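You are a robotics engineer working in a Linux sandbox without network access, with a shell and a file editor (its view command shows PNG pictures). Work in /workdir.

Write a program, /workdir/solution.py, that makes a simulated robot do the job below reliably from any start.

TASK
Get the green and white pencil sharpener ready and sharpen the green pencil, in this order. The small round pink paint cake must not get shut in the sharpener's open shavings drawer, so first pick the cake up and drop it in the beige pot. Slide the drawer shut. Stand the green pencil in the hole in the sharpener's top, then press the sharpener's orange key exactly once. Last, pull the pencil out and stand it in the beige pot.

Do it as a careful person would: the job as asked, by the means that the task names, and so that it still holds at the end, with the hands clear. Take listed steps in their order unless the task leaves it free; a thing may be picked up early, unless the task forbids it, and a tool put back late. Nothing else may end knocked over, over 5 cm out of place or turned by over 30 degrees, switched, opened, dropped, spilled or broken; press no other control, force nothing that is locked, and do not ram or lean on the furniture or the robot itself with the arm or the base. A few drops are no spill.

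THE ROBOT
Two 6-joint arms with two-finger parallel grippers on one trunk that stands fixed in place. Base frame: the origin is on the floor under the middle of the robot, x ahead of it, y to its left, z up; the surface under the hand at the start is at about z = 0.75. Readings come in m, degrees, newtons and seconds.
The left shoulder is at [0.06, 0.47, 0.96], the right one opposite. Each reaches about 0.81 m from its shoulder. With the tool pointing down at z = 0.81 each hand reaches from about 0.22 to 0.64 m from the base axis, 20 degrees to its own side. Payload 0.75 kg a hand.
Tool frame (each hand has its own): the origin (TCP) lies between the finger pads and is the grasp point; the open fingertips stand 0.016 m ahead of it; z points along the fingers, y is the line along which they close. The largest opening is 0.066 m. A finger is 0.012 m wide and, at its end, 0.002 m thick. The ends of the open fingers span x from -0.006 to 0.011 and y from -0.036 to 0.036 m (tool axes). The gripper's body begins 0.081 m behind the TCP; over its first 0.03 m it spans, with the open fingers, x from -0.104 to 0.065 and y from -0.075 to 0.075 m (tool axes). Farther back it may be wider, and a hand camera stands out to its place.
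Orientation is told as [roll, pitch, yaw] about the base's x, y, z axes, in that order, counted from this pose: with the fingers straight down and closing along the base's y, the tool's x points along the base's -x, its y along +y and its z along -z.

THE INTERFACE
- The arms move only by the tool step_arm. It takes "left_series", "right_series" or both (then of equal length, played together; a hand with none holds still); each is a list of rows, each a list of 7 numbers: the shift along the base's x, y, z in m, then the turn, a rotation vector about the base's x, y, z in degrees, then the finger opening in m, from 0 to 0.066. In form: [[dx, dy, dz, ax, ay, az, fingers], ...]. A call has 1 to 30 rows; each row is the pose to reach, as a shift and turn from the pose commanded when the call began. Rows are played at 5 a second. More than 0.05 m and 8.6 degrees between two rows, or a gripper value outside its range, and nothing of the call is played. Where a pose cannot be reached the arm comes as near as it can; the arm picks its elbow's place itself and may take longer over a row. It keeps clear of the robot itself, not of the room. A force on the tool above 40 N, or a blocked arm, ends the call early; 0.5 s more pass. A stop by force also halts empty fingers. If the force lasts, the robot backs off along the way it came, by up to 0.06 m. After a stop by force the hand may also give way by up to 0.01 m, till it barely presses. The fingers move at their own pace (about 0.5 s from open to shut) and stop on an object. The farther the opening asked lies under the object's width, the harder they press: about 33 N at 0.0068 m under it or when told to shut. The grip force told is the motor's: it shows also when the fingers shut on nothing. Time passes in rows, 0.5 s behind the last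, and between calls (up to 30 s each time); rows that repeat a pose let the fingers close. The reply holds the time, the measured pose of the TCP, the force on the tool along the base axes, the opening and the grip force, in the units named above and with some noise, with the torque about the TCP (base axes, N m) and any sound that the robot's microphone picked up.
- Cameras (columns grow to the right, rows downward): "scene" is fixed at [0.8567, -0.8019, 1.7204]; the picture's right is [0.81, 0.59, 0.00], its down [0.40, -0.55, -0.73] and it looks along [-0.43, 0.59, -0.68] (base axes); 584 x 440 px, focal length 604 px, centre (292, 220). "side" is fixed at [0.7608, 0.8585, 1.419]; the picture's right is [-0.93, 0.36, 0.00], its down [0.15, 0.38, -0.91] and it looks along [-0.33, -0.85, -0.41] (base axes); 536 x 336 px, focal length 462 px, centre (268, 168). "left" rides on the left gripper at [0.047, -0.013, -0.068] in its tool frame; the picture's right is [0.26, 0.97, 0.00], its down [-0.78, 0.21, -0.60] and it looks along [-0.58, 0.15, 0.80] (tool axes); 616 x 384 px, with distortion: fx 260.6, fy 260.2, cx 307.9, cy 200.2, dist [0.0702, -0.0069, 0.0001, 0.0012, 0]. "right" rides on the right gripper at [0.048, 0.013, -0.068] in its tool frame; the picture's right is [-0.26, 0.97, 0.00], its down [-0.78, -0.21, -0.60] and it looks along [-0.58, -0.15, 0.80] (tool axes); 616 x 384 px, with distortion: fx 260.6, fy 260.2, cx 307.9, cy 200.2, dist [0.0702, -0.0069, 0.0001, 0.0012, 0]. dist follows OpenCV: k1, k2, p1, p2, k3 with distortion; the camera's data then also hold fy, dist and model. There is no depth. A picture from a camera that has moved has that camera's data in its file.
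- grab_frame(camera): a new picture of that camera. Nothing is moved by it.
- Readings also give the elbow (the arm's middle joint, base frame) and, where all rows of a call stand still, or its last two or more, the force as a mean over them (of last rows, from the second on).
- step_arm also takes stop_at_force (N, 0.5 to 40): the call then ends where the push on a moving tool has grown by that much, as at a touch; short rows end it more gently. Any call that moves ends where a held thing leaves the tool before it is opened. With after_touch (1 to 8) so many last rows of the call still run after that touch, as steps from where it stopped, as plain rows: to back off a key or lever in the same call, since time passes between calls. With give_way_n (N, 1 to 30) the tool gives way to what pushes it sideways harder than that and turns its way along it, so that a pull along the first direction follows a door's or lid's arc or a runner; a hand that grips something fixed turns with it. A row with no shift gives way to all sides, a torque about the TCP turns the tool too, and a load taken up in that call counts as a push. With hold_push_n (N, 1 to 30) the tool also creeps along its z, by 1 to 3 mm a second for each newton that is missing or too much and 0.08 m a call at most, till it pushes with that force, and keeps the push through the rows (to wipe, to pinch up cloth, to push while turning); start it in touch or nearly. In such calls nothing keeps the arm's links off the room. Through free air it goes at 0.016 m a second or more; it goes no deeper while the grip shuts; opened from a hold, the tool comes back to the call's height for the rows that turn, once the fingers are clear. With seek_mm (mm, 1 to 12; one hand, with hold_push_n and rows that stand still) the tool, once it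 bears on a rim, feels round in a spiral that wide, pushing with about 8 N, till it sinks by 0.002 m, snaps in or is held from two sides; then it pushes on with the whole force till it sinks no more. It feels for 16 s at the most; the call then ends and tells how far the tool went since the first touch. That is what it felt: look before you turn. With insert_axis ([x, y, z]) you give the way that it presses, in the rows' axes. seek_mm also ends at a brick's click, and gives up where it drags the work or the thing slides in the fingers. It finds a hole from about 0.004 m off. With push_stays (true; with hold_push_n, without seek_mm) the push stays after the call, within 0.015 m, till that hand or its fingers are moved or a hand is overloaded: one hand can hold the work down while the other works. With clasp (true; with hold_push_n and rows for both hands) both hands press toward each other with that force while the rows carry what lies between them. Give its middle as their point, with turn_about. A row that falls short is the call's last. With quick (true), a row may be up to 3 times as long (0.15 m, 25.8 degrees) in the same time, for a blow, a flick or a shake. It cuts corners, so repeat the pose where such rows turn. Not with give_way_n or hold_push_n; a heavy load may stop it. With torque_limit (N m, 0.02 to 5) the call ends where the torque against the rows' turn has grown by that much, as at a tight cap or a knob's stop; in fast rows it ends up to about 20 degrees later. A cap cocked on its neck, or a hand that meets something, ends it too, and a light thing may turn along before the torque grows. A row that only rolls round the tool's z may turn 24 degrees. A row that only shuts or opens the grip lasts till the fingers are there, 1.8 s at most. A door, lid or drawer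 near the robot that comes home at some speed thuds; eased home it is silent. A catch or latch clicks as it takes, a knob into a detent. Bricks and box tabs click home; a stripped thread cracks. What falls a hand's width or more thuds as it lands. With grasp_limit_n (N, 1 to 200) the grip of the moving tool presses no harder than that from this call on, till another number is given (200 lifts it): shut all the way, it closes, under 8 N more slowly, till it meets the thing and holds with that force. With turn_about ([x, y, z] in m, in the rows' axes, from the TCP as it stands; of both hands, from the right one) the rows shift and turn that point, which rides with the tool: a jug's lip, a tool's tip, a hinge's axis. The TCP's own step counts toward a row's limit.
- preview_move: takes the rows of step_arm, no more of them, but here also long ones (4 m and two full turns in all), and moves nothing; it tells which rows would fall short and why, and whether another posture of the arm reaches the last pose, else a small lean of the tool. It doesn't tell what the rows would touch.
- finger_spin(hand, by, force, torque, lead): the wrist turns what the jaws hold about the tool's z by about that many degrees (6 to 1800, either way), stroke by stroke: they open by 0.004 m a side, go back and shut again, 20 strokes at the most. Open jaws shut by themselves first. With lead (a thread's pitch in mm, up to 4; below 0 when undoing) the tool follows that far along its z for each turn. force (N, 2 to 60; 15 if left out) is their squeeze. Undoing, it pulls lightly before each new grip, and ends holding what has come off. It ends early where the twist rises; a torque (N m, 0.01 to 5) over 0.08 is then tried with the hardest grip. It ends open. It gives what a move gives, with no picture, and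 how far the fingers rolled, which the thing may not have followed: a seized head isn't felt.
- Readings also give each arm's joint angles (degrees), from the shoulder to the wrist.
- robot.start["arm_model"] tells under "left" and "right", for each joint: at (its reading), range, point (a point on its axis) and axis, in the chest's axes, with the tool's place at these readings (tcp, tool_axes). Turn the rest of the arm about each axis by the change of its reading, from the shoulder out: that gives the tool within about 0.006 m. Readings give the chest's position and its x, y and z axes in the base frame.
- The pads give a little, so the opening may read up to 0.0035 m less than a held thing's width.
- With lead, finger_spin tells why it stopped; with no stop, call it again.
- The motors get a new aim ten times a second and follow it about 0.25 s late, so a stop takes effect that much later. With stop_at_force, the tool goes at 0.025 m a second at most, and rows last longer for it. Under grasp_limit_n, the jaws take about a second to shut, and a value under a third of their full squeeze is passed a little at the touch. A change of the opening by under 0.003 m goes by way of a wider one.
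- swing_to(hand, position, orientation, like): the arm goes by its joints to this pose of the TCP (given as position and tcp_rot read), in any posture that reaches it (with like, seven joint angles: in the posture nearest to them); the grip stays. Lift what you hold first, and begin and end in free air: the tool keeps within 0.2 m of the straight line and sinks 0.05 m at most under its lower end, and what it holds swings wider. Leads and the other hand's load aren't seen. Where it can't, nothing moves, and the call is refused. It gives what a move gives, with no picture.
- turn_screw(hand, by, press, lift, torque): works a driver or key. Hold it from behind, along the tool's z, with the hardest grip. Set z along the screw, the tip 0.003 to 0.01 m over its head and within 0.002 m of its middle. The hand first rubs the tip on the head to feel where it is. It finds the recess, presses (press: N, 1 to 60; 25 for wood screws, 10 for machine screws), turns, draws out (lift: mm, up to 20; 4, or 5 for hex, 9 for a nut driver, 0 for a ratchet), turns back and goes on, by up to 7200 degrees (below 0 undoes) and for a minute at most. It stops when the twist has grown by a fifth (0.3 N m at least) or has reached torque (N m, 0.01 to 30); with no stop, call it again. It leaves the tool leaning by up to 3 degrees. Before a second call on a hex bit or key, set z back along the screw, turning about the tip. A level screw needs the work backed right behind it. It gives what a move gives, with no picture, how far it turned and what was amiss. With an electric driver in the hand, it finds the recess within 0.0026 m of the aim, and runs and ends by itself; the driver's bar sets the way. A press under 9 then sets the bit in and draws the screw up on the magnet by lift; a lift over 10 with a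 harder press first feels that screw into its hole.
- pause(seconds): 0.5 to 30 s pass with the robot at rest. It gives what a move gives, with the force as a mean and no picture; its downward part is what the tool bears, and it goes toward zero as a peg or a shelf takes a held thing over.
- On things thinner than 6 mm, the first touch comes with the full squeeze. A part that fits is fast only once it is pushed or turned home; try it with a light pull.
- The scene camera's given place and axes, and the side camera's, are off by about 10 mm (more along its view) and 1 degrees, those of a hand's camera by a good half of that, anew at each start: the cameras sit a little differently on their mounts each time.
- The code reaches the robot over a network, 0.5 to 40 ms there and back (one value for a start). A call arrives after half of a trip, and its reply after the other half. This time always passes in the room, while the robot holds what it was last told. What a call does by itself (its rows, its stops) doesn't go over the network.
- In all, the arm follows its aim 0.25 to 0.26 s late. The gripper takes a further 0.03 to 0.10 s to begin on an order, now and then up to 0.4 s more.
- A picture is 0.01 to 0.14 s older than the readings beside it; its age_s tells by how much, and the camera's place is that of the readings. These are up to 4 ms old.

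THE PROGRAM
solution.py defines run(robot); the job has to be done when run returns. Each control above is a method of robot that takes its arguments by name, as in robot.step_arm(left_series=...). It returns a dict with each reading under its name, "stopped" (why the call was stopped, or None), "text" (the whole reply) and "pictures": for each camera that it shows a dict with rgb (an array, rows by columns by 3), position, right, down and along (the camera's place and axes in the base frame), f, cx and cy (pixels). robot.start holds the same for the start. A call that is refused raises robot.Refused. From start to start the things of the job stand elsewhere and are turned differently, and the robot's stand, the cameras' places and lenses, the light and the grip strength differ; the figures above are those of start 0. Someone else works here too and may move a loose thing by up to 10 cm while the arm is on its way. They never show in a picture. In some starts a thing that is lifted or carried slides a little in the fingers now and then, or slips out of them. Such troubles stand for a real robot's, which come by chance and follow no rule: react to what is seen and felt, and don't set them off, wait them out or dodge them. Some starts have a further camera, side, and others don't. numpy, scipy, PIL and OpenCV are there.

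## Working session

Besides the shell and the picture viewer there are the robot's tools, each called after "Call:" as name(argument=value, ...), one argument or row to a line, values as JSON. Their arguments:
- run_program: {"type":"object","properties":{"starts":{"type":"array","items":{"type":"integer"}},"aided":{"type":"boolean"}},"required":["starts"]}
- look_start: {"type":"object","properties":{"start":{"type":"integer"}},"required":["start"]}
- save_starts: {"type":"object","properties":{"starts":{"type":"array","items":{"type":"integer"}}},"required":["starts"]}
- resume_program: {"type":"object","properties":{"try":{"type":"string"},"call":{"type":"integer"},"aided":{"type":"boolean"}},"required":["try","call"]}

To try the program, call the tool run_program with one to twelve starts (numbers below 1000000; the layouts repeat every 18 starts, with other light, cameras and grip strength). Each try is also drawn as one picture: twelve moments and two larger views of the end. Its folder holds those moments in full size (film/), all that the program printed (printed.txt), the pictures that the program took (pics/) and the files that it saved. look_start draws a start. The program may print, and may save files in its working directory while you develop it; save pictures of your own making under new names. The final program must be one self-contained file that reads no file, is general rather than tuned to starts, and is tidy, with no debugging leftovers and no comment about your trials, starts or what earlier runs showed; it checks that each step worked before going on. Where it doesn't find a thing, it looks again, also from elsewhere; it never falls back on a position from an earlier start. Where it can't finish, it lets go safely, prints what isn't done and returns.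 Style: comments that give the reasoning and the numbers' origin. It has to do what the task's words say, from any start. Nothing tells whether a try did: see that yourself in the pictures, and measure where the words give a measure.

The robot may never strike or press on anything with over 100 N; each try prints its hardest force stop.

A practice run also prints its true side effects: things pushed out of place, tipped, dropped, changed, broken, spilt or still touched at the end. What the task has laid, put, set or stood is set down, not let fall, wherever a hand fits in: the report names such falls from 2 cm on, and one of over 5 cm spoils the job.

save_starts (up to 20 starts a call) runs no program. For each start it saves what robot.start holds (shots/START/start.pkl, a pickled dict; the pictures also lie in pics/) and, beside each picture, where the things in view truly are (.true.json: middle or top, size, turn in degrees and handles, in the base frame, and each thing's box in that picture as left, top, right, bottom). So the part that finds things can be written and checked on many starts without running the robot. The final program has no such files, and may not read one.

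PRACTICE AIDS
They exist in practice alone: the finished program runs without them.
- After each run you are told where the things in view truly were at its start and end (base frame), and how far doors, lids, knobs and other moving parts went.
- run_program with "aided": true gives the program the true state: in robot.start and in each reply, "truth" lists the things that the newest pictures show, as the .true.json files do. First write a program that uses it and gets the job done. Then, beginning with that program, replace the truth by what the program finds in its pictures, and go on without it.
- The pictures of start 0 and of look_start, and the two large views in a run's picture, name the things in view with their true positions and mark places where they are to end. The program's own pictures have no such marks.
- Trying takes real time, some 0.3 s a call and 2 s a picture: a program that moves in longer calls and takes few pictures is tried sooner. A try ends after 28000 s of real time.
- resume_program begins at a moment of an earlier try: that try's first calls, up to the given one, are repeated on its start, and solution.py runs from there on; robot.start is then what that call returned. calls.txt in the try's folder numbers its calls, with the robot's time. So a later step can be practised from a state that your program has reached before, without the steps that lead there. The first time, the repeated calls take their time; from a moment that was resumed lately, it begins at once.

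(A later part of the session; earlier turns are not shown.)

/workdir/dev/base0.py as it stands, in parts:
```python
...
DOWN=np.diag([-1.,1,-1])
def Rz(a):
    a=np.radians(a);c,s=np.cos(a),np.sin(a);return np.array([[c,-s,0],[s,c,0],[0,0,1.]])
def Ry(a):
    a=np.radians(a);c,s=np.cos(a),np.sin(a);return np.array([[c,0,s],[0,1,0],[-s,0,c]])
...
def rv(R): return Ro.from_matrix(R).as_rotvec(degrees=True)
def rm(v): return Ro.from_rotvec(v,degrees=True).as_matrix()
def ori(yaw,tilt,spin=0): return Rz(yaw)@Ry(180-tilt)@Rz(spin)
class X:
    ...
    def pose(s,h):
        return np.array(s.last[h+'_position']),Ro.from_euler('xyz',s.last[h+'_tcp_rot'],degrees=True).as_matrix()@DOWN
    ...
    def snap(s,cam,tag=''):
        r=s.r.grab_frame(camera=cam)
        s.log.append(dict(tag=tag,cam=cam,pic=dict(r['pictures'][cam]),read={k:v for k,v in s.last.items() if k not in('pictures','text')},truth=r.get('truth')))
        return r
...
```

```bash
cd /workdir; cat > dev/kin0.py <<'E'
UP=np.array([0.06,0,0.3]);L1=np.linalg.norm(UP);A1=np.degrees(np.arctan2(0.06,0.3));L2=0.3;L3=0.2
SH={'left':np.array([0.06,0.47,0.96]),'right':np.array([0.06,-0.47,0.96])}
SG={'left':np.array([-1,1,1,-1,1,-1]),'right':np.ones(6)}
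LO=np.array([-175,-104,2,-175,-105,-175]);HI=np.array([175,70,178,175,126,175])
def readq(r,h): return np.delete(np.array(r[h+'_joint angles']),2)*SG[h]
def fk(h,q):
    A=Rz(q[0]);B=A@Ry(q[1]);C=B@Ry(q[2]);R=C@Rz(q[3])@Ry(q[4])@Rz(q[5])
    return SH[h]+B@UP+C[:,2]*L2+R[:,2]*L3,R
def wrap(a): return (a+180)%360-180
def ik(h,p,R,near=None,check=True):
    w=p-R[:,2]*L3-SH[h];d=np.linalg.norm(w)
    if d>L1+L2-0.002:return None
    q0=np.degrees(np.arctan2(w[1],w[0]));ch=np.degrees(np.arctan2(np.hypot(w[0],w[1]),w[2]))
    a=np.degrees(np.arccos((L1**2+d*d-L2**2)/(2*L1*d)));b=np.degrees(np.arccos((L2**2+d*d-L1**2)/(2*L2*d)))
    q1=ch-a-A1;q2=ch+b-q1
    W=(Rz(q0)@Ry(q1+q2)).T@R
    q4=np.degrees(np.arccos(np.clip(W[2,2],-1,1)));q3=np.degrees(np.arctan2(W[1,2],W[0,2]));q5=np.degrees(np.arctan2(W[2,1],-W[2,0]))
    S=[np.array([q0,q1,q2,q3,q4,q5]),np.array([q0,q1,q2,wrap(q3+180),-q4,wrap(q5+180)])]
    q=min(S,key=lambda q:abs(q[3]-(0 if near is None else near[3])))
    if check and((q<LO+3)|(q>HI-3)).any():return None
    return q
class J(X):
    def __init__(s,robot):
        super().__init__(robot)
        for h in s.cmd:s.cmd[h][1]=DOWN.copy()
        s.q={h:ik(h,*s.cmd[h]) for h in s.cmd};s.moves=[]
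    def goq(s,h,q,g=None,hold=1,speed=1.0,**kw):
        if g is not None:s.g[h]=g
        q0=s.q[h];n=1
        while True:
            P=[fk(h,q0+(q-q0)*k/n) for k in range(n+1)]
            if all(np.linalg.norm(a[0]-b[0])<0.04*speed and np.linalg.norm(rv(a[1]@b[1].T))<8*speed for a,b in zip(P,P[1:])):break
            n+=1
        P=P[1:]+[P[-1]]*hold
        for k in range(0,len(P),20):
            p0,R0=s.cmd[h]
            rows=[[float(v) for v in(*(p-p0),*rv(R@R0.T),s.g[h])] for p,R in P[k:k+20]]
            s.last=s.r.step_arm(**{h+'_series':rows},**kw);s.cmd[h]=list(P[k:k+20][-1])
            if s.last['stopped']:print('STOP',s.last['stopped'])
        s.q[h]=q
        s.moves.append(dict(h=h,q=q.copy(),n=n,hold=hold,read={k:v for k,v in s.last.items() if k not in('pictures','text','truth')}))
    def save(s): pickle.dump(s.log,open('log.pkl','wb'));pickle.dump(s.moves,open('moves.pkl','wb'))
E
cat dev/base0.py dev/kin0.py - > solution.py <<'E'
def run(robot):
    x=J(robot);rng=np.random.default_rng(int(robot.start['left_position'][0]*1e4))
    x.snap('scene')
    for h,o in(('right','left'),('left','right')):
        sg=1 if h=='right' else -1
        x.goq(o,ik(o,np.array([0.3,0.42*sg,1.1]),ori(0,0)))
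        k=0
        while k<22:
            p=np.array([rng.uniform(0.3,0.52),rng.uniform(-0.3,0.0) if h=='right' else rng.uniform(-0.1,0.1),rng.uniform(0.97,1.05)])
            rad=np.degrees(np.arctan2(*(p-SH[h])[1::-1]))
            R=ori(rad+rng.uniform(-60,60),rng.uniform(-10,35),rng.uniform(-130,130))
            q=ik(h,p,R)
            if q is None or abs(q[3])>70 or q[4]<20:continue
            c=R@np.array([-0.38,0,0.92]);t=p+c*(0.75-p[2])/c[2]
            if not(0.25<t[0]<0.52 and -0.4<t[1]<0.0):continue
            x.goq(h,q,hold=1);x.snap(h);k+=1
            if k%4==0:
                for _ in range(4):
                    q=q+rng.normal(0,1,6)*rng.choice([0.5,1.5]);q=np.clip(q,LO+2,HI-2);q[2]=max(q[2],20)
                    x.goq(h,q,hold=1)
                x.snap(h)
        for g in(0.045,0.025,0.008,0.0,0.066):
            x.goq(h,x.q[h],g=g,hold=3);x.snap(h,'g')
    x.save()
E
```

```text
(no output)
```

Call:
run_program(
  starts=[5,7,3],
  aided=true,
)

```text
start 5: the program ran to its end; ended at 202 s after 167 calls; force stops 0; side effects: none; picture: runs/003_start5/film.png
truly, at the start (base frame, m): rose paint cake middle [0.462, -0.058, 0.756], turned -90.0 degrees; brush pot middle [0.245, -0.01, 0.8], turned 40.0 degrees; shavings drawer middle [0.54, 0.028, 0.772], slid to 0.054 (shut 0.0, open 0.055); coloured pencil middle [0.419, 0.095, 0.753], turned -146.0 degrees; sharpener hole top [0.614, 0.03, 0.823], turned -89.0 degrees; sharpener key middle [0.586, 0.029, 0.867], slid to -0.0 (shut 0.0, open 0.003); eraser middle [0.3, 0.1, 0.756], turned -90.0 degrees; electric pencil sharpener middle [0.614, 0.03, 0.808], turned -89.0 degrees; ink pad middle [0.449, -0.215, 0.756], turned -90.0 degrees; rubber stamp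 middle [0.45, -0.31, 0.789], turned -78.0 degrees; ink pad lid middle [0.521, -0.215, 0.753], turned to 180.0 degrees (shut 0.0, open 180.0); embosser lever middle [0.649, -0.09, 0.846], turned to -24.0 degrees (shut -24.0, open 1.0)
truly, at the end (base frame, m): rose paint cake middle [0.462, -0.058, 0.756], turned -90.0 degrees; brush pot middle [0.245, -0.01, 0.8], turned 40.0 degrees; shavings drawer middle [0.54, 0.028, 0.772], slid to 0.054 (shut 0.0, open 0.055); coloured pencil middle [0.419, 0.095, 0.753], turned -146.0 degrees; sharpener hole top [0.614, 0.03, 0.823], turned -89.0 degrees; sharpener key middle [0.586, 0.029, 0.867], slid to -0.0 (shut 0.0, open 0.003); electric pencil sharpener middle [0.614, 0.03, 0.808], turned -89.0 degrees; eraser middle [0.3, 0.1, 0.756], turned -90.0 degrees; embosser lever middle [0.649, -0.09, 0.846], turned to -24.0 degrees (shut -24.0, open 1.0); rubber stamp middle [0.45, -0.31, 0.789], turned -78.0 degrees; card embosser middle [0.65, -0.09, 0.775], turned -90.0 degrees; ink pad middle [0.449, -0.215, 0.756], turned -90.0 degrees; ink pad lid middle [0.521, -0.215, 0.753], turned to 180.0 degrees (shut 0.0, open 180.0); dryer switch middle [0.59, -0.4, 0.805], slid to 0.0 (shut 0.0, open 0.01); blank watercolour card middle [0.51, -0.503, 0.75], turned -83.0 degrees; electric pencil sharpener cord middle [0.761, 0.028, 0.764]
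truly, parts that move: shavings drawer slides from 0 (shut) to 55 (open) mm: 54 at the start, 54 to 54 on the way, 54 at the end; sharpener key slides from 0 (shut) to 3 (open) mm: -0 at the start, -0 to -0 on the way, -0 at the end; ink pad lid turns from 0 (shut) to 180 (open) degrees: 180 at the start, 180 to 180 on the way, 180 at the end; embosser lever turns from -24 (shut) to 1 (open) degrees: -24 at the start, -24 to -24 on the way, -24 at the end; dryer switch slides from 0 (shut) to 10 (open) mm: 0 at the start, 0 to 0 on the way, 0 at the end

start 7: the program ran to its end; ended at 191 s after 168 calls; force stops 0; side effects: none; picture: runs/003_start7/film.png
truly, at the start (base frame, m): rose paint cake middle [0.49, -0.04, 0.756], turned 34.0 degrees; brush pot middle [0.31, -0.118, 0.8], turned -111.0 degrees; shavings drawer middle [0.54, 0.028, 0.772], slid to 0.054 (shut 0.0, open 0.055); coloured pencil middle [0.372, 0.052, 0.753], turned 71.0 degrees; sharpener hole top [0.614, 0.03, 0.823], turned -89.0 degrees; sharpener key middle [0.586, 0.029, 0.867], slid to -0.0 (shut 0.0, open 0.003); eraser middle [0.3, 0.1, 0.756], turned -90.0 degrees; ink pad middle [0.449, -0.215, 0.756], turned -90.0 degrees; rubber stamp middle [0.45, -0.31, 0.789], turned -78.0 degrees; ink pad lid middle [0.521, -0.215, 0.753], turned to 180.0 degrees (shut 0.0, open 180.0); electric pencil sharpener middle [0.614, 0.03, 0.808], turned -89.0 degrees; embosser lever middle [0.649, -0.09, 0.846], turned to -24.0 degrees (shut -24.0, open 1.0); dryer switch middle [0.59, -0.4, 0.805], slid to 0.0 (shut 0.0, open 0.01); craft dryer middle [0.555, -0.4, 0.776], turned 180.0 degrees; card embosser middle [0.65, -0.09, 0.775], turned -90.0 degrees
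truly, at the end (base frame, m): rose paint cake middle [0.49, -0.04, 0.756], turned 34.0 degrees; brush pot middle [0.31, -0.118, 0.8], turned -111.0 degrees; shavings drawer middle [0.54, 0.028, 0.772], slid to 0.054 (shut 0.0, open 0.055); coloured pencil middle [0.372, 0.052, 0.753], turned 71.0 degrees; sharpener hole top [0.614, 0.03, 0.823], turned -89.0 degrees; sharpener key middle [0.586, 0.029, 0.867], slid to -0.0 (shut 0.0, open 0.003); eraser middle [0.3, 0.1, 0.756], turned -90.0 degrees; electric pencil sharpener middle [0.614, 0.03, 0.808], turned -89.0 degrees; embosser lever middle [0.649, -0.09, 0.846], turned to -24.0 degrees (shut -24.0, open 1.0); rubber stamp middle [0.45, -0.31, 0.789], turned -78.0 degrees; ink pad middle [0.449, -0.215, 0.756], turned -90.0 degrees; dryer switch middle [0.59, -0.4, 0.805], slid to 0.0 (shut 0.0, open 0.01); blank watercolour card middle [0.51, -0.503, 0.75], turned -83.0 degrees; card embosser middle [0.65, -0.09, 0.775], turned -90.0 degrees; craft dryer middle [0.555, -0.4, 0.776], turned 180.0 degrees; ink pad lid middle [0.521, -0.215, 0.753], turned to 180.0 degrees (shut 0.0, open 180.0)
truly, parts that move: shavings drawer slides from 0 (shut) to 55 (open) mm: 54 at the start, 54 to 54 on the way, 54 at the end; sharpener key slides from 0 (shut) to 3 (open) mm: -0 at the start, -0 to -0 on the way, -0 at the end; ink pad lid turns from 0 (shut) to 180 (open) degrees: 180 at the start, 180 to 180 on the way, 180 at the end; embosser lever turns from -24 (shut) to 1 (open) degrees: -24 at the start, -24 to -24 on the way, -24 at the end; dryer switch slides from 0 (shut) to 10 (open) mm: 0 at the start, 0 to 0 on the way, 0 at the end

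start 3: the program ran to its end; ended at 219 s after 170 calls; force stops 0; side effects: none; picture: runs/003_start3/film.png
truly, at the start (base frame, m): rose paint cake middle [0.415, -0.048, 0.756], turned 81.0 degrees; brush pot middle [0.242, -0.177, 0.8], turned -153.0 degrees; shavings drawer middle [0.54, -0.072, 0.772], slid to 0.054 (shut 0.0, open 0.055); coloured pencil middle [0.472, -0.063, 0.753], turned 74.0 degrees; sharpener hole top [0.614, -0.07, 0.823], turned -89.0 degrees; sharpener key middle [0.586, -0.071, 0.867], slid to -0.0 (shut 0.0, open 0.003); ink pad middle [0.449, -0.315, 0.756], turned -90.0 degrees; eraser middle [0.3, 0.0, 0.756], turned -90.0 degrees; rubber stamp middle [0.45, -0.41, 0.789], turned -78.0 degrees; ink pad lid middle [0.521, -0.315, 0.753], turned to 180.0 degrees (shut 0.0, open 180.0); embosser lever middle [0.649, -0.19, 0.846], turned to -24.0 degrees (shut -24.0, open 1.0); electric pencil sharpener middle [0.614, -0.07, 0.808], turned -89.0 degrees; card embosser middle [0.65, -0.19, 0.775], turned -90.0 degrees; dryer switch middle [0.59, -0.5, 0.805], slid to 0.0 (shut 0.0, open 0.01); craft dryer middle [0.555, -0.5, 0.776], turned 180.0 degrees; craft dryer cord middle [0.708, -0.402, 0.754]
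truly, at the end (base frame, m): rose paint cake middle [0.415, -0.048, 0.756], turned 81.0 degrees; brush pot middle [0.242, -0.177, 0.8], turned -153.0 degrees; shavings drawer middle [0.54, -0.072, 0.772], slid to 0.054 (shut 0.0, open 0.055); coloured pencil middle [0.472, -0.063, 0.753], turned 74.0 degrees; sharpener hole top [0.614, -0.07, 0.823], turned -89.0 degrees; sharpener key middle [0.586, -0.071, 0.867], slid to -0.0 (shut 0.0, open 0.003); electric pencil sharpener middle [0.614, -0.07, 0.808], turned -89.0 degrees; eraser middle [0.3, 0.0, 0.756], turned -90.0 degrees; embosser lever middle [0.649, -0.19, 0.846], turned to -24.0 degrees (shut -24.0, open 1.0); rubber stamp middle [0.45, -0.41, 0.789], turned -78.0 degrees; card embosser middle [0.65, -0.19, 0.775], turned -90.0 degrees; ink pad middle [0.449, -0.315, 0.756], turned -90.0 degrees; electric pencil sharpener cord middle [0.761, -0.072, 0.764]; ink pad lid middle [0.521, -0.315, 0.753], turned to 180.0 degrees (shut 0.0, open 180.0); dryer switch middle [0.59, -0.5, 0.805], slid to 0.0 (shut 0.0, open 0.01); craft dryer middle [0.555, -0.5, 0.776], turned 180.0 degrees
truly, parts that move: shavings drawer slides from 0 (shut) to 55 (open) mm: 54 at the start, 54 to 54 on the way, 54 at the end; sharpener key slides from 0 (shut) to 3 (open) mm: -0 at the start, -0 to -0 on the way, -0 at the end; ink pad lid turns from 0 (shut) to 180 (open) degrees: 180 at the start, 180 to 180 on the way, 180 at the end; embosser lever turns from -24 (shut) to 1 (open) degrees: -24 at the start, -24 to -24 on the way, -24 at the end; dryer switch slides from 0 (shut) to 10 (open) mm: 0 at the start, 0 to 0 on the way, 0 at the end
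```

```bash
cd /workdir; cat runs/003_start*/printed.txt | head; cat > dev/t5.py <<'E'
exec(open('dev/base0.py').read());exec(open('dev/kin0.py').read())
from PIL import Image,ImageDraw
for s in(5,7,3):
  M=pickle.load(open(f'runs/003_start{s}/moves.pkl','rb'))
  for h in('right','left'):
    m=[a for a in M if a['h']==h]
    Q=np.array([a['q'] for a in m]);Rd=np.array([readq(a['read'],h) for a in m])
    E=np.array([fk(h,r)[0]-a['read'][h+'_position'] for r,a in zip(Rd,m)])*1e3
    print(s,h,'fk-read',E.mean(0).round(1),E.std(0).round(1))
    e=Rd-Q;d=np.diff(Q,axis=0);big=np.abs(d)>3
    print('   up  ',[f'{e[1:,j][big[:,j]&(d[:,j]>0)].mean():.2f}+-{e[1:,j][big[:,j]&(d[:,j]>0)].std():.2f}' for j in range(6)])
    print('   down',[f'{e[1:,j][big[:,j]&(d[:,j]<0)].mean():.2f}+-{e[1:,j][big[:,j]&(d[:,j]<0)].std():.2f}' for j in range(6)])
    if s==5 and h=='right':
        for k in range(1,22):print(np.round(d[k-1],1),'moved',np.round(Rd[k]-Rd[k-1],1),'err',np.round(e[k],1))
E
python3 dev/t5.py
```

```text
5 right fk-read [ 0.3  0.4 -0.4] [0.2 0.2 0.3]
   up   ['-0.14+-0.23', '0.52+-1.61', '-0.95+-0.57', '0.05+-0.29', '1.58+-1.62', '-0.34+-0.26']
   down ['-0.04+-0.16', '1.75+-0.49', '-1.41+-2.75', '-0.20+-0.12', '1.37+-0.63', '0.08+-0.12']
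[  0.2  39.4 -68.5  11.4  44.2 -77.2] moved [ -0.1  38.2 -67.8  11.2  43.4 -76.5] err [-0.1 -0.1 -0.2  0.   0.5  0. ]
[-17.4 -51.4  74.6  18.4 -47.9   9.9] moved [-17.1 -50.1  73.9  18.2 -47.4  10. ] err [ 0.2  1.3 -0.9 -0.2  1.   0.1]
[ 12.7   6.6 -11.5 -10.   -2.   37.6] moved [ 12.5   4.7 -11.  -10.   -1.5  37.3] err [-0.1 -0.6 -0.3 -0.2  1.5 -0.1]
[ 2.2  1.2  0.7  1.1  0.4 -0.3] moved [2.2 1.2 0.5 0.6 0.  0.3] err [-0.  -0.6 -0.5 -0.7  1.1  0.4]
[ 0.7 -0.4  0.1  1.1  0.2  0.2] moved [0.6 0.  0.  1.2 0.  0.1] err [-0.1 -0.2 -0.6 -0.6  1.   0.3]
[0.6 0.1 0.4 0.5 0.1 0.1] moved [ 0.5  0.   0.6  0.7 -0.1  0. ] err [-0.2 -0.3 -0.4 -0.4  0.8  0.2]
[ 1.6 -0.2 -2.1 -2.2 -1.  -1.4] moved [ 1.8  0.  -1.9 -2.2 -0.5 -1. ] err [ 0.  -0.1 -0.2 -0.3  1.3  0.6]
[-21.6  31.4 -33.5   1.   31.  -14.1] moved [-21.5  31.4 -33.6   1.1  30.3 -14.6] err [ 0.1 -0.1 -0.3 -0.2  0.6  0.1]
[   4.7  -14.8   10.7   -0.9   -0.3 -232.5] moved [   4.5  -12.3    9.3   -0.9    1.2 -232.3] err [-0.1  2.4 -1.7 -0.2  2.1  0.2]
[ -0.3  -5.2  19.   -1.5 -11.5 184.7] moved [ -0.4  -6.2  19.9  -0.9 -12.3 183.8] err [-0.2  1.4 -0.8  0.4  1.3 -0.7]
[  1.6   4.1 -18.2  -1.2  10.1  63.2] moved [  1.8   2.4 -17.6  -2.    9.5  63.8] err [-0.1 -0.3 -0.2 -0.4  0.7 -0.1]
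[ 0.4 -0.3 -1.1  1.1 -0.  -0.1] moved [ 0.3  0.1 -1.   1.1  0.   0. ] err [-0.1  0.2 -0.1 -0.4  0.8  0.1]
[-0.6  0.3  0.5  0.8  0.1  0.1] moved [-0.1  0.   0.   0.6  0.4  0.1] err [ 0.3 -0.1 -0.6 -0.6  1.   0. ]
[ 0.6 -2.1  1.  -2.7  0.3  1.7] moved [ 0.2 -0.1  0.7 -2.3  0.1  1.5] err [-0.1  1.9 -0.9 -0.2  0.8 -0.1]
[-0.2 -0.5  0.1  0.3  0.1  0.5] moved [ 0.  -0.6  0.2 -0.1  0.   0.4] err [ 0.1  1.8 -0.7 -0.6  0.7 -0.2]
[-11.4  -6.6  11.6   3.   -4.5 -34.9] moved [-11.6  -7.   11.6   3.5  -4.3 -34.7] err [-0.1  1.4 -0.8 -0.   0.9 -0. ]
[ -3.5  32.4 -44.2   0.8  26.5  50.6] moved [ -3.2  30.9 -43.6   0.4  26.3  50.2] err [ 0.2 -0.1 -0.1 -0.5  0.7 -0.4]
[ 29.1  -1.7   7.5  -1.5 -16.  -61.7] moved [ 28.7   0.2   7.7  -1.  -16.1 -61.2] err [-0.2  1.8  0.1  0.   0.6  0.2]
[-7.8 -0.2  3.5  2.1 -9.6 40. ] moved [-7.5 -0.3  3.3  1.7 -9.3 39.4] err [ 0.1  1.7 -0.1 -0.4  0.8 -0.4]
[-0.3 -0.2 -0.5  0.4  0.3 -0.1] moved [-0.1 -0.1  0.   0.1 -0.3  0.1] err [ 0.3  1.9  0.4 -0.7  0.3 -0.2]
[-0.4  0.2  0.1 -0.3 -0.4  1.4] moved [-0.4  0.   0.   0.1 -0.1  1.3] err [ 0.3  1.6  0.3 -0.4  0.5 -0.3]
5 left fk-read [ 0.3 -0.3 -0.5] [0.3 0.3 0.3]
   up   ['0.00+-0.08', '0.53+-0.49', '-1.65+-0.27', '-0.46+-0.41', '1.18+-0.51', '-0.04+-0.51']
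   down ['0.23+-0.15', '2.59+-0.40', '-1.15+-0.83', '0.03+-0.33', '2.13+-0.41', '0.33+-0.28']
7 right fk-read [ 0.3  0.2 -0.4] [0.3 0.2 0.3]
   up   ['-0.20+-0.24', '0.29+-0.71', '-1.20+-0.50', '-0.27+-0.48', '0.91+-0.92', '-0.62+-0.57']
   down ['0.10+-0.24', '1.62+-0.55', '-0.74+-1.08', '0.31+-0.68', '1.72+-0.56', '0.20+-0.48']
7 left fk-read [ 0.3 -0.3 -0.5] [0.3 0.2 0.3]
   up   ['-0.09+-0.13', '1.31+-1.69', '-1.71+-0.69', '-0.67+-0.31', '2.45+-1.51', '-0.06+-0.72']
   down ['0.39+-0.11', '2.47+-0.53', '-2.84+-3.09', '0.12+-0.48', '2.66+-1.06', '0.77+-0.32']
3 right fk-read [ 0.4  0.3 -0.3] [0.2 0.2 0.3]
   up   ['-0.21+-0.24', '0.34+-0.35', '-1.19+-0.44', '-0.31+-0.55', '1.02+-0.52', '-0.34+-0.54']
   down ['-0.00+-0.23', '1.71+-0.47', '-0.94+-0.63', '0.28+-0.69', '1.69+-0.54', '-0.04+-0.59']
3 left fk-read [ 0.2 -0.3 -0.5] [0.3 0.2 0.3]
   up   ['-0.09+-0.14', '0.79+-0.93', '-1.62+-0.52', '-0.58+-0.27', '1.89+-1.17', '-0.25+-0.58']
   down ['0.30+-0.10', '2.45+-0.16', '-1.89+-1.88', '0.07+-0.56', '2.34+-1.03', '0.25+-0.33']
```

```bash
cd /workdir; cat > dev/t6.py <<'E'
exec(open('dev/base0.py').read());exec(open('dev/kin0.py').read())
from scipy.optimize import least_squares
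def grav(h,q):
    A=Rz(q[0]);B=A@Ry(q[1]);C=B@Ry(q[2]);R=C@Rz(q[3])@Ry(q[4])@Rz(q[5])
    e=B@UP;w=e+C[:,2]*L2;pts=[(1,e*0.6,0.8),(2,e+C[:,2]*0.15,0.75),(5,w+R[:,2]*0.07-R[:,0]*0.005,0.65)]
    ax=[(np.zeros(3),A[:,2]),(np.zeros(3),A[:,1]),(e,A[:,1]),(w,C[:,2]),(w,(C@Rz(q[3]))[:,1]),(w,R[:,2])]
    return np.array([sum(np.cross(p-o,[0,0,-9.81*m])@a for k,p,m in pts if k>=j) for j,(o,a) in enumerate(ax)])
if __name__=='__main__':
 for s in(5,7,3):
  M=pickle.load(open(f'runs/003_start{s}/moves.pkl','rb'))
  for h in('right','left'):
    m=[a for a in M if a['h']==h]
    Q=np.array([a['q'] for a in m]);Rd=np.array([readq(a['read'],h) for a in m])
    d=np.diff(Q,axis=0);big=(np.abs(d)>4)&(Q[1:,2:3]>25)&(np.abs(d).max(1,keepdims=True)>5)
    G=np.array([grav(h,q) for q in Q])[1:]
    def res(t):
        Qc=np.array([ik(h,fk(h,q)[0]+t[:3]*1e-3,fk(h,q)[1],q,False) if q[2]>25 else q for q in Q])[1:]
        e=Rd[1:]-Qc+np.sign(d)*t[3:9]-G*np.r_[0,t[9:13],0]
        return e*big
    r=least_squares(lambda t:res(t).ravel(),np.zeros(13),loss='soft_l1',f_scale=0.3)
    e=res(r.x)
    print(s,h,'off',r.x[:3].round(1),'band',r.x[3:9].round(2),'sag',r.x[9:].round(2),'rms',np.sqrt((e**2).sum(0)/big.sum(0)).round(2))
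    for k in range(len(d)):
        if Q[k+1,2]<25:print('     stretched',Q[k+1].round(1),(Rd-Q)[k+1].round(1))
E
python3 dev/t6.py
```

```text
5 right off [-1.9 -2.6  6.6] band [ 0.15  1.2   0.3  -0.09  0.06  0.21] sag [ 0.3  -0.13 -0.47  2.14] rms [0.16 0.29 0.42 0.22 0.56 0.22]
     stretched [  48.8   47.3   22.7    2.2  104.6 -139.3] [ 0.   4.7 -8.6 -0.2  5.9  0.2]
     stretched [  48.9   47.4   23.5    1.5  104.8 -140. ] [-0.1  5.  -9.8 -0.1  6.1  0.3]
     stretched [  49.    48.4   23.5    2.1  105.  -139.8] [-0.1  3.4 -6.7 -0.4  4.7 -0. ]
     stretched [  49.4   48.7   23.     1.6  106.5 -140.4] [ -0.1   6.9 -11.2  -0.    7.    0.4]
     stretched [  49.2   48.7   22.3    1.7  106.8 -141.4] [ 0.1  6.4 -9.9 -0.2  6.   0.4]
5 left off [1.9 0.3 6.1] band [0.13 1.25 0.69 0.16 0.6  0.18] sag [ 0.19  0.13 -0.14  1.69] rms [0.14 0.33 0.56 0.37 0.37 0.21]
7 right off [ 0.4 -1.6  7.2] band [0.17 1.15 0.57 0.17 0.75 0.3 ] sag [ 0.21  0.13  2.34 -3.87] rms [0.27 0.47 0.81 0.47 0.78 0.37]
7 left off [ 2.5  3.4 10.8] band [0.09 1.25 0.43 0.49 0.28 0.3 ] sag [ 0.3  -0.02 -1.29  2.94] rms [0.36 0.32 0.9  0.38 0.64 0.25]
     stretched [-52.7  45.1  23.7  -0.7 115.2  73.7] [ 0.   5.6 -9.6 -0.4  6.5 -0.1]
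3 right off [2.7 0.4 7.8] band [0.06 0.84 0.34 0.34 0.65 0.1 ] sag [ 0.15  0.31 -0.48 -4.16] rms [0.23 0.3  0.4  0.56 0.45 0.35]Traceback (most recent call last):
  File "/workdir/dev/t6.py", line 20, in <module>
    r=least_squares(lambda t:res(t).ravel(),np.zeros(13),loss='soft_l1',f_scale=0.3)
    return func(*args, **kwargs)
    result = trf(vector_fun.fun, vector_fun.jac, x0, f0, J0, lb, ub, ftol, xtol,
                 gtol, max_nfev, x_scale, loss_function, tr_solver,
                 tr_options.copy(), verbose, callback=callback_wrapped)
    return trf_no_bounds(
        fun, jac, x0, f0, J0, ftol, xtol, gtol, max_nfev, x_scale,
        loss_function, tr_solver, tr_options, verbose, callback=callback)
    f_new = fun(x_new)
    self._update_fun()
    ~~~~~~~~~~~~~~~~^^
    self.f = self.fun_wrapped(xp_copy(self.x))
             ~~~~~~~~~~~~~~~~^^^^^^^^^^^^^^^^^
    return np.atleast_1d(self.fun(x))
                         ~~~~~~~~^^^
    return self.f(x, *self.args, **self.kwargs)
           ~~~~~~^^^^^^^^^^^^^^^^^^^^^^^^^^^^^^
  File "/workdir/dev/t6.py", line 20, in <lambda>
    r=least_squares(lambda t:res(t).ravel(),np.zeros(13),loss='soft_l1',f_scale=0.3)
                             ~~~^^^
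  File "/workdir/dev/t6.py", line 17, in res
    Qc=np.array([ik(h,fk(h,q)[0]+t[:3]*1e-3,fk(h,q)[1],q,False) if q[2]>25 else q for q in Q])[1:]
       ~~~~~~~~^^^^^^^^^^^^^^^^^^^^^^^^^^^^^^^^^^^^^^^^^^^^^^^^^^^^^^^^^^^^^^^^^^^^^^^^^^^^^^^
ValueError: setting an array element with a sequence. The requested array has an inhomogeneous shape after 1 dimensions. The detected shape was (48,) + inhomogeneous part.
```

```bash
cd /workdir; mkdir -p src; cat > src/a_geometry.py <<'E'
import numpy as np
import cv2
from scipy.ndimage import uniform_filter
from scipy.optimize import least_squares
from scipy.spatial import cKDTree
from scipy.spatial.transform import Rotation

# ----------------------------------------------------------------------------
# Geometry helpers. Lengths in m, angles in degrees, a pose is (position, axes).
# ----------------------------------------------------------------------------
UP = np.array([0.0, 0.0, 1.0])
FINGERS_DOWN = np.diag([-1.0, 1.0, -1.0])   # tool axes at roll = pitch = yaw = 0


def rot_z(angle):
    c, s = np.cos(np.radians(angle)), np.sin(np.radians(angle))
    return np.array([[c, -s, 0.0], [s, c, 0.0], [0.0, 0.0, 1.0]])


def rot_y(angle):
    c, s = np.cos(np.radians(angle)), np.sin(np.radians(angle))
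    return np.array([[c, 0.0, s], [0.0, 1.0, 0.0], [-s, 0.0, c]])


def rot_x(angle):
    c, s = np.cos(np.radians(angle)), np.sin(np.radians(angle))
    return np.array([[1.0, 0.0, 0.0], [0.0, c, -s], [0.0, s, c]])


def to_matrix(rotvec):
    return cv2.Rodrigues(np.radians(np.asarray(rotvec, float)))[0]


def to_rotvec(matrix):
    return Rotation.from_matrix(matrix).as_rotvec(degrees=True)


def norm(v):
    return float(np.linalg.norm(v))


def unit(v):
    return np.asarray(v, float) / np.linalg.norm(v)


def wrap(angle):
    return (angle + 180.0) % 360.0 - 180.0


def heading(v):
    return float(np.degrees(np.arctan2(v[1], v[0])))


def level(angle):
    """The horizontal unit vector with this heading."""
    return rot_z(angle)[:, 0]


def at_height(point, z):
    return np.array([point[0], point[1], z])


def angle_between(a, b):
    return float(np.degrees(np.arccos(np.clip(unit(a) @ unit(b), -1.0, 1.0))))


def shortest_turn(a, b):
    """The smallest rotation that takes direction a to direction b."""
    axis = np.cross(unit(a), unit(b))
    return to_matrix(axis / (norm(axis) + 1e-12) * angle_between(a, b))


def tool_axes(yaw, tilt=0.0, lean=0.0):
    """Fingers down, swung forward (toward heading yaw) by tilt and sideways by lean."""
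    return rot_z(yaw) @ rot_x(lean) @ rot_y(180.0 - tilt)

E
cat > src/c_view.py <<'E'

# ----------------------------------------------------------------------------
# Pictures and where they were taken from
# ----------------------------------------------------------------------------
class View:
    """One picture with its lens and its (correctable) pose."""

    def __init__(self, picture):
        self.rgb = np.ascontiguousarray(np.asarray(picture["rgb"])[..., :3], dtype=np.uint8)
        self.pos = np.array(picture["position"], float)
        u, _, vt = np.linalg.svd(np.column_stack([picture["right"], picture["down"], picture["along"]]))
        self.axes = u @ vt
        self.f = float(picture["f"])
        self.lens = np.array([[self.f, 0.0, picture["cx"]],
                              [0.0, picture.get("fy", self.f), picture["cy"]],
                              [0.0, 0.0, 1.0]])
        self.dist = np.array(picture.get("dist", np.zeros(5)), float)
        self.located = False     # True once the pose comes from the table's weave

    def project(self, points):
        """Pixels of points; what is behind or far beside the camera lands outside the picture."""
        c = (np.asarray(points, float) - self.pos) @ self.axes
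        depth = np.maximum(c[..., 2], 1e-4)
        x, y = c[..., 0] / depth, c[..., 1] / depth
        k1, k2, p1, p2, k3 = self.dist
        r2 = np.minimum(x * x + y * y, 3.0)
        radial = 1.0 + r2 * (k1 + r2 * (k2 + r2 * k3))
        near = r2 < 3.0
        u = x * radial + near * (2 * p1 * x * y + p2 * (r2 + 2 * x * x))
        v = y * radial + near * (p1 * (r2 + 2 * y * y) + 2 * p2 * x * y)
        return np.stack([u * self.lens[0, 0] + self.lens[0, 2], v * self.lens[1, 1] + self.lens[1, 2]], -1)

    def rays(self, pixels):
        pixels = np.asarray(pixels, float)
        flat = cv2.undistortPointsIter(pixels.reshape(-1, 1, 2), self.lens, self.dist, None, None,
                                       (cv2.TERM_CRITERIA_COUNT, 12, 0)).reshape(-1, 2)
        d = np.column_stack([flat, np.ones(len(flat))]) @ self.axes.T
        return (d / np.linalg.norm(d, axis=1, keepdims=True)).reshape(pixels.shape[:-1] + (3,))

    def on_plane(self, pixels, z):
        """Where the rays of these pixels meet the level plane at height z."""
        d = self.rays(pixels)
        return self.pos + d * ((z - self.pos[2]) / np.minimum(d[..., 2:], -0.02))

    def shows(self, points, margin=0.0):
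        uv = self.project(points)
        size = np.array(self.rgb.shape[1::-1]) - 1.0
        return ((uv >= margin) & (uv <= size - margin)).all(-1)

    def sample(self, points, image=None):
        """The image's values at the pixels of a 2-d array of points."""
        uv = np.clip(self.project(points), -1e4, 1e4).astype(np.float32)
        return cv2.remap(self.rgb if image is None else image, uv[..., 0], uv[..., 1], cv2.INTER_LINEAR)

    def pixel_size(self, point):
        """Metres that one pixel spans at this point."""
        return float((np.asarray(point) - self.pos) @ self.axes[:, 2]) / self.f


def plane_grid(x_range, y_range, z, step):
    x, y = np.meshgrid(np.arange(*x_range, step), np.arange(*y_range, step), indexing="ij")
    return np.stack([x, y, np.full_like(x, z)], -1)


# The table top is woven cane: a square lattice of dark holes that runs along the base's axes.
WEAVE_PITCH = np.array([0.0145, 0.0133])    # hole to hole along x and y, measured against known things
WEAVE_Z = 0.75
CELL_SAMPLES = 10                           # samples across one cell for its fingerprint
MAP_FIRST, MAP_SHAPE = np.array([0, -56]), (72, 84)   # cells: about x 0 to 1.04 m, y -0.74 to 0.37 m


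class Weave:
    """Finds a camera's true pose from the weave.

    The readings are centimetres and degrees off, and the hole allows a few millimetres. The lattice
    tells a camera's tilt, turn, height and its place within a cell; no two cells of the weave look
    quite alike, so comparing them with a map gathered from this run's own pictures tells which cell.
    """

    def __init__(self):
        self.prints = np.zeros(MAP_SHAPE + (CELL_SAMPLES ** 2,), np.float32)
        self.known = np.zeros(MAP_SHAPE, bool)
        self.origin = None

    def locate(self, view, doubt=4):
        """Corrects the view's pose, looking up to `doubt` cells away. Leaves it as it is on failure."""
        given = view.pos.copy(), view.axes.copy()
        for _ in range(2):
            fit = self._fit_lattice(view)
            if fit is None:
                break
            if fit[2] < 1.0:
                break
        if fit is not None and self._match_cells(view, *fit[:2], doubt):
            view.located = True
        else:
            view.pos, view.axes = given
        return view.located

    @staticmethod
    def _hole_pixels(view):
        """Dark spots of a hole's size in the picture laid flat on the table."""
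        step = 0.0012
        reach = min(3.0 * (view.pos[2] - WEAVE_Z), 1.2)      # farther off the view is too flat
        coarse = plane_grid((0.15, 0.85), (-0.6, 0.3), WEAVE_Z, 0.01)
        seen = coarse[view.shows(coarse) & (np.linalg.norm(coarse - view.pos, axis=-1) < reach + 0.1)]
        if len(seen) < 30:
            return np.zeros((0, 2))
        low, high = seen.min(0) - 0.01, seen.max(0) + 0.01
        grid = plane_grid((low[0], high[0]), (low[1], high[1]), WEAVE_Z, step)
        flat = view.sample(grid, cv2.GaussianBlur(view.rgb[..., 0].astype(np.float32), (0, 0), 0.6))
        fine, wide = cv2.GaussianBlur(flat, (0, 0), 1.8), cv2.GaussianBlur(flat, (0, 0), 3.6)
        dark = (wide - fine) / (wide + 20.0)
        inside = cv2.erode((flat > 0).astype(np.uint8), np.ones((11, 11)), borderValue=0) > 0
        i, j = np.nonzero((dark == cv2.dilate(dark, np.ones((7, 7)))) & (dark > 0.07) & inside)
        peak = dark[i, j]
        di = 0.5 * (dark[i - 1, j] - dark[i + 1, j]) / (dark[i - 1, j] + dark[i + 1, j] - 2 * peak - 1e-9)
        dj = 0.5 * (dark[i, j - 1] - dark[i, j + 1]) / (dark[i, j - 1] + dark[i, j + 1] - 2 * peak - 1e-9)
        return view.project(grid[i, j] + step * np.column_stack([di, dj, 0 * di]))

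    def _fit_lattice(self, view):
        """Turns and lifts the view till the holes form the lattice.

        Returns the holes' cells, the lattice's phase and how many degrees the view was turned.
        """
        pixels = self._hole_pixels(view)
        if len(pixels) < 25:
            return None
        rays = view.rays(pixels)

        def cells(change):
            d = rays @ to_matrix(change[:3]).T
            drop = WEAVE_Z - view.pos[2] - 0.01 * change[3]
            return (view.pos[:2] + d[:, :2] * (drop / np.minimum(d[:, 2:], -0.02))) / WEAVE_PITCH

        # First by the steps between neighbours, which needs no numbering of the holes.
        change = np.zeros(4)
        for tolerance in (0.3, 0.2, 0.15):
            at = cells(change)
            tree, pairs = cKDTree(at), []
            for step in ((1, 0), (0, 1)):
                ahead, neighbour = tree.query(at + step)
                in_row = np.nonzero((ahead < tolerance) & (tree.query(at - step)[0] < tolerance))[0]
                pairs.append(np.column_stack([in_row, neighbour[in_row], np.tile(step, (len(in_row), 1))]))
            pairs = np.vstack(pairs)
            if len(pairs) < 20:
                return None

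            def step_errors(c):
                at = cells(c)
                return (at[pairs[:, 1]] - at[pairs[:, 0]] - pairs[:, 2:]).ravel()

            change = least_squares(step_errors, change, loss="soft_l1", f_scale=0.05, xtol=1e-4).x
        # Then by the holes' places in the whole lattice.
        holes = np.unique(pairs[:, :2])
        for _ in range(2):
            at = cells(change)[holes]
            phase = np.angle(np.exp(2j * np.pi * at).mean(0)) / (2 * np.pi)
            index = np.round(at - phase)
            fit = least_squares(lambda c: (cells(c)[holes] - index - c[4:]).ravel(), np.r_[change, phase],
                                loss="cauchy", f_scale=0.08, xtol=1e-5)
            change, phase = fit.x[:4], fit.x[4:]
        good = np.abs(fit.fun.reshape(-1, 2)).max(1) < 0.12
        if good.sum() < 20 or good.mean() < 0.6:
            return None
        view.axes = to_matrix(change[:3]) @ view.axes
        view.pos = view.pos + UP * 0.01 * change[3]
        view.holes = int(good.sum())
        return index[good].astype(int), phase, norm(change)

    def _match_cells(self, view, index, phase, doubt):
        """Shifts the view by the whole cells at which its fingerprints fit the map; adds them to it."""
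        index = index[((index - MAP_FIRST >= doubt) & (index - MAP_FIRST < np.array(MAP_SHAPE) - doubt)).all(1)]
        if len(index) < 20:
            return False
        across = (np.arange(CELL_SAMPLES) + 0.5) / CELL_SAMPLES - 0.5
        offsets = np.stack(np.meshgrid(across, across, indexing="ij"), -1).reshape(-1, 2)
        xy = (index[:, None] + phase + offsets) * WEAVE_PITCH
        blur = max(0.3, 0.0005 / np.median([view.pixel_size(at_height(p, WEAVE_Z)) for p in xy[::5, 0]]))
        image = cv2.GaussianBlur(view.rgb[..., 1].astype(np.float32), (0, 0), blur)
        looks = view.sample(np.dstack([xy, np.full(xy.shape[:2], WEAVE_Z)]), image)
        looks = (looks - looks.mean(1, keepdims=True)) / (looks.std(1, keepdims=True) + 1e-3)
        # A fingerprint is what sets a cell apart from the mean of its neighbours.
        i, j = (index - MAP_FIRST).T
        sheet, filled = np.zeros_like(self.prints), np.zeros(MAP_SHAPE, np.float32)
        sheet[i, j], filled[i, j] = looks, 1.0
        prints = looks - uniform_filter(sheet, (3, 3, 1))[i, j] / uniform_filter(filled, 3)[i, j, None]
        prints /= np.linalg.norm(prints, axis=1, keepdims=True) + 1e-3

        shift = (0, 0)
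        if self.origin is None:
            self.origin = phase
        else:
            length = np.linalg.norm(self.prints, axis=-1) + 1e-6
            scores = {}
            for a in range(-doubt, doubt + 1):
                for b in range(-doubt, doubt + 1):
                    likeness = (self.prints[i + a, j + b] * prints).sum(1) / length[i + a, j + b]
                    scores[a, b] = likeness.sum() / np.sqrt(max(self.known[i + a, j + b].sum(), 15))
            second, best = sorted(scores.values())[-2:]
            view.score = best, second
            # Unrelated cells score about 0.25 (one sigma) in this measure.
            if best < 1.0 or best < 1.6 * second:
                return False
            shift = max(scores, key=scores.get)
            view.pos = view.pos + at_height((shift + self.origin - phase) * WEAVE_PITCH, 0.0)
        self.prints[i + shift[0], j + shift[1]] += prints
        self.known[i + shift[0], j + shift[1]] = True
        return True

E
cat > dev/reg.py <<'E'
import pickle,sys,time
exec(open('src/a_geometry.py').read());exec(open('src/c_view.py').read())
np.set_printoptions(precision=4,suppress=True,linewidth=200)
for d in sys.argv[1:]:
    L=pickle.load(open(d+'/log.pkl','rb'));W=Weave();out=[];t=time.time();bad=0;sc=[]
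    for k,l in enumerate(L):
        v=View(l['pic']);ok=W.locate(v,5)
        if not ok:print(k,l['cam'],'fail',getattr(v,'holes',0),getattr(v,'score',None))
        elif k:sc.append((*v.score,v.holes))
        out.append((ok,v.pos,v.axes,getattr(v,'holes',0)))
    sc=np.array(sc);print(d,len(L),(time.time()-t)/len(L),'score min',sc[:,0].min(),'second max',sc[:,1].max(),'ratio min',(sc[:,0]/sc[:,1]).min(),sc[:,2].min())
    pickle.dump(out,open(d+'/reg.pkl','wb'))
E
python3 dev/reg.py runs/003_start{5,7,3}
```

```text
runs/003_start5 65 0.3870849536015437 score min 4.227871917809394 second max 2.2607739396800897 ratio min 5.5419246408308664 376.0
runs/003_start7 65 0.3502282582796537 score min 3.9977099827733764 second max 2.0069733783198545 ratio min 4.335763918308209 417.0
runs/003_start3 65 0.3254848150106577 score min 5.409492594084077 second max 2.35721171985973 ratio min 3.97933010753176 259.0
```

```bash
cd /workdir; cat > dev/t7.py <<'E'
exec(open('dev/base0.py').read());exec(open('dev/kin0.py').read())
import sys;sys.path.insert(0,'dev')
from t6 import grav
from vis0 import View
from scipy.optimize import least_squares
def load(s,h):
    d=f'runs/003_start{s}';L=pickle.load(open(d+'/log.pkl','rb'));Rg=pickle.load(open(d+'/reg.pkl','rb'));M=pickle.load(open(d+'/moves.pkl','rb'))
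    D=[]
    T={m['read']['time']:i for i,m in enumerate(M)}
    for l,r in zip(L,Rg):
        if l['cam']!=h or l['tag']=='g':continue
        v=View(l['pic']);p=np.array(l['read'][h+'_position']);R=Ro.from_euler('xyz',l['read'][h+'_tcp_rot'],degrees=True).as_matrix()@DOWN
        i=T[l['read']['time']];prev=[m for m in M[:i] if m['h']==h]
        dq=readq(l['read'],h)-readq(prev[-1]['read'],h) if prev else np.zeros(6)
        D.append(dict(vp=v.p,vR=v.R,mp=R.T@(v.p-p),mR=R.T@v.R,tp=r[1],tR=r[2],q=readq(l['read'],h),dq=dq,p=p,R=R))
    mp=np.mean([d['mp'] for d in D],0);mR=Ro.from_matrix([d['mR'] for d in D]).mean().as_matrix()
    print('   mount',mp,np.std([d['mp'] for d in D],0)*1e3,np.std([rv(d['mR']@mR.T) for d in D],0))
    for d in D:
        d['G']=grav(h,d['q'])
    return D,mp,mR
def model(h,D,mp,mR,t,use):
    out=[]
    for d in D:
        q=d['q']+t[:6]
        if 'sag' in use:q=q+d['G']*np.r_[0,t[15:19],0]
        if 'bl' in use:q=q-np.clip(d['dq']/2,-1,1)*t[19:25]
        if 'gs' in use:q=q+np.tanh(d['G']/0.05)*np.r_[0,0,0,t[25:27],0]
        if 'gain' in use:q=q+np.radians(d['q']-[40,20,70,0,70,0])*t[27:33]
        p,R=fk(h,q);p0,R0=fk(h,d['q'])
        # transfer onto the finely read camera pose
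        cp=p+R@(mp+t[6:9]*1e-3)+t[12:15]*1e-3+(d['vp']-p0-R0@mp);cR=R@rm(t[9:12])@mR@((R0@mR).T@d['vR'])
        out.append(np.r_[(d['tp']-cp)*1e3,rv(d['tR']@cR.T)*4])
    return np.array(out)
if __name__=='__main__':
 for s in(5,7,3):
  for h in('right','left'):
    D,mp,mR=load(s,h)
    for use in((),('sag',),('sag','bl'),('sag','bl','gs'),('sag','bl','gs','gain')):
        r=least_squares(lambda t:np.r_[model(h,D,mp,mR,t,use).ravel(),t*0.03,t[9:12]*0.5],np.zeros(33))
        e=model(h,D,mp,mR,r.x,use);t=r.x
        print(s,h,use,'rms',(e.std(0)/[1,1,1,4,4,4]).round(2))
    print('   off',t[:6].round(2),'mount',t[6:12].round(1),'base',t[12:15].round(1),'\n   sag',t[15:19].round(2),'bl',t[19:25].round(2),'gs',t[25:27].round(2),'gain',t[27:].round(2))
E
time python3 dev/t7.py
```

```text
   mount [ 0.0475  0.0127 -0.0675] [0.2822 0.2971 0.2159] [0.054  0.0527 0.0496]
5 right () rms [0.43 0.77 0.85 0.12 0.07 0.1 ]
5 right ('sag',) rms [0.42 0.77 0.85 0.12 0.07 0.09]
5 right ('sag', 'bl') rms [0.44 0.73 0.8  0.11 0.08 0.09]
5 right ('sag', 'bl', 'gs') rms [0.45 0.72 0.79 0.11 0.08 0.08]
5 right ('sag', 'bl', 'gs', 'gain') rms [0.45 0.62 0.61 0.11 0.08 0.09]
   off [ 0.52  3.08 -4.69 -1.82  1.68  0.42] mount [-6.5  3.7  3.2  0.3 -0.5 -0. ] base [-1.9  1.1  5.4] 
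   sag [-0.36  1.22 -0.11 -0.19] bl [ 0.    0.05  0.02 -0.03  0.03  0.01] gs [ 0.13 -0.05] gain [-0.41  1.82  0.4   0.47  0.66 -0.02]
   mount [ 0.0474 -0.0125 -0.0682] [0.2366 0.2678 0.1583] [0.0551 0.0615 0.0344]
5 left () rms [0.15 0.2  0.31 0.03 0.04 0.02]
5 left ('sag',) rms [0.16 0.18 0.28 0.03 0.04 0.02]
5 left ('sag', 'bl') rms [0.16 0.16 0.25 0.03 0.04 0.02]
5 left ('sag', 'bl', 'gs') rms [0.16 0.16 0.25 0.03 0.04 0.02]
5 left ('sag', 'bl', 'gs', 'gain') rms [0.15 0.15 0.25 0.03 0.04 0.02]
   off [-0.5  -0.46  1.49  1.03 -2.37  1.01] mount [ 0.5  3.2 10.8  0.2  0.5 -0. ] base [-12.5   1.5   4.9] 
   sag [ 0.1  -0.55  0.31  0.82] bl [ 0.    0.01  0.03 -0.01  0.02  0.01] gs [ 0.04 -0.02] gain [-0.06 -0.44  0.04  0.23  0.12  0.  ]
   mount [ 0.0474  0.0127 -0.0674] [0.307  0.333  0.2028] [0.045  0.0571 0.0344]
7 right () rms [0.32 0.48 0.43 0.07 0.07 0.05]
7 right ('sag',) rms [0.32 0.45 0.41 0.07 0.07 0.05]
7 right ('sag', 'bl') rms [0.32 0.43 0.42 0.07 0.06 0.05]
7 right ('sag', 'bl', 'gs') rms [0.32 0.44 0.4  0.06 0.06 0.05]
7 right ('sag', 'bl', 'gs', 'gain') rms [0.36 0.36 0.4  0.06 0.06 0.05]
   off [ 1.    0.08 -0.22 -3.56 -0.3   2.86] mount [ 7.5  4.  -3.2  0.3  0.1  0. ] base [-4.9  5.5  5.7] 
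   sag [0.02 0.07 0.44 1.22] bl [-0.    0.02  0.02  0.01  0.02  0.01] gs [-0.03 -0.13] gain [-0.09 -0.2  -0.25  0.19 -0.19 -0.  ]
   mount [ 0.0473 -0.0124 -0.0683] [0.1987 0.2637 0.1567] [0.0432 0.0376 0.0281]
7 left () rms [0.66 0.91 4.17 0.68 0.5  0.06]
7 left ('sag',) rms [0.73 0.95 3.35 0.46 0.36 0.1 ]
7 left ('sag', 'bl') rms [0.71 0.93 3.26 0.43 0.33 0.11]
7 left ('sag', 'bl', 'gs') rms [0.66 0.86 3.27 0.36 0.28 0.09]
7 left ('sag', 'bl', 'gs', 'gain') rms [0.56 0.83 2.96 0.37 0.27 0.07]
   off [  1.04 -14.19   2.26  -1.64  -3.75   3.49] mount [-9.3  2.5  2.1 -0.3 -0.4  0. ] base [-12.2   1.4   1.8] 
   sag [ 2.24 -0.53 -8.82 -6.61] bl [-0.02  0.13  0.09  0.04  0.07 -0.03] gs [0.04 1.34] gain [  0.35 -10.07  -0.58  -3.13  -1.12   0.03]
   mount [ 0.0474  0.0126 -0.0675] [0.3192 0.3267 0.1431] [0.0661 0.0613 0.0313]
3 right () rms [0.45 0.62 0.62 0.14 0.08 0.08]
3 right ('sag',) rms [0.45 0.6  0.62 0.12 0.09 0.08]
3 right ('sag', 'bl') rms [0.44 0.6  0.58 0.12 0.08 0.07]
3 right ('sag', 'bl', 'gs') rms [0.45 0.61 0.59 0.12 0.08 0.07]
3 right ('sag', 'bl', 'gs', 'gain') rms [0.44 0.59 0.59 0.11 0.07 0.06]
   off [-0.64  2.35 -1.23  2.12  1.09  3.79] mount [-4.1  3.9 -4.2 -0.   0.1 -0. ] base [11.4 -3.   8. ] 
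   sag [-0.39  0.41  1.67 -0.53] bl [-0.01 -0.    0.04 -0.01  0.07  0.  ] gs [-0.07  0.02] gain [-0.21  1.81  0.01  0.14 -0.01 -0.01]
   mount [ 0.0475 -0.0124 -0.0683] [0.227  0.2275 0.1612] [0.0495 0.0652 0.041 ]
3 left () rms [0.23 0.2  0.42 0.05 0.04 0.06]
3 left ('sag',) rms [0.23 0.2  0.42 0.04 0.03 0.06]
3 left ('sag', 'bl') rms [0.24 0.18 0.32 0.04 0.03 0.05]
3 left ('sag', 'bl', 'gs') rms [0.23 0.18 0.32 0.04 0.03 0.05]
3 left ('sag', 'bl', 'gs', 'gain') rms [0.22 0.19 0.27 0.04 0.03 0.05]
   off [ 0.91 -0.3  -0.17 -2.47  0.69 -4.2 ] mount [ 0.1 -1.1 -4.   0.5 -0.2 -0. ] base [9.4 1.3 5.9] 
   sag [0.05 0.04 0.35 0.61] bl [0.01 0.07 0.06 0.   0.04 0.03] gs [-0.01 -0.  ] gain [ 0.05  0.16  0.32  0.23  0.37 -0.01]
real	2m0.838s
user	2m0.467s
sys	0m0.461s
```

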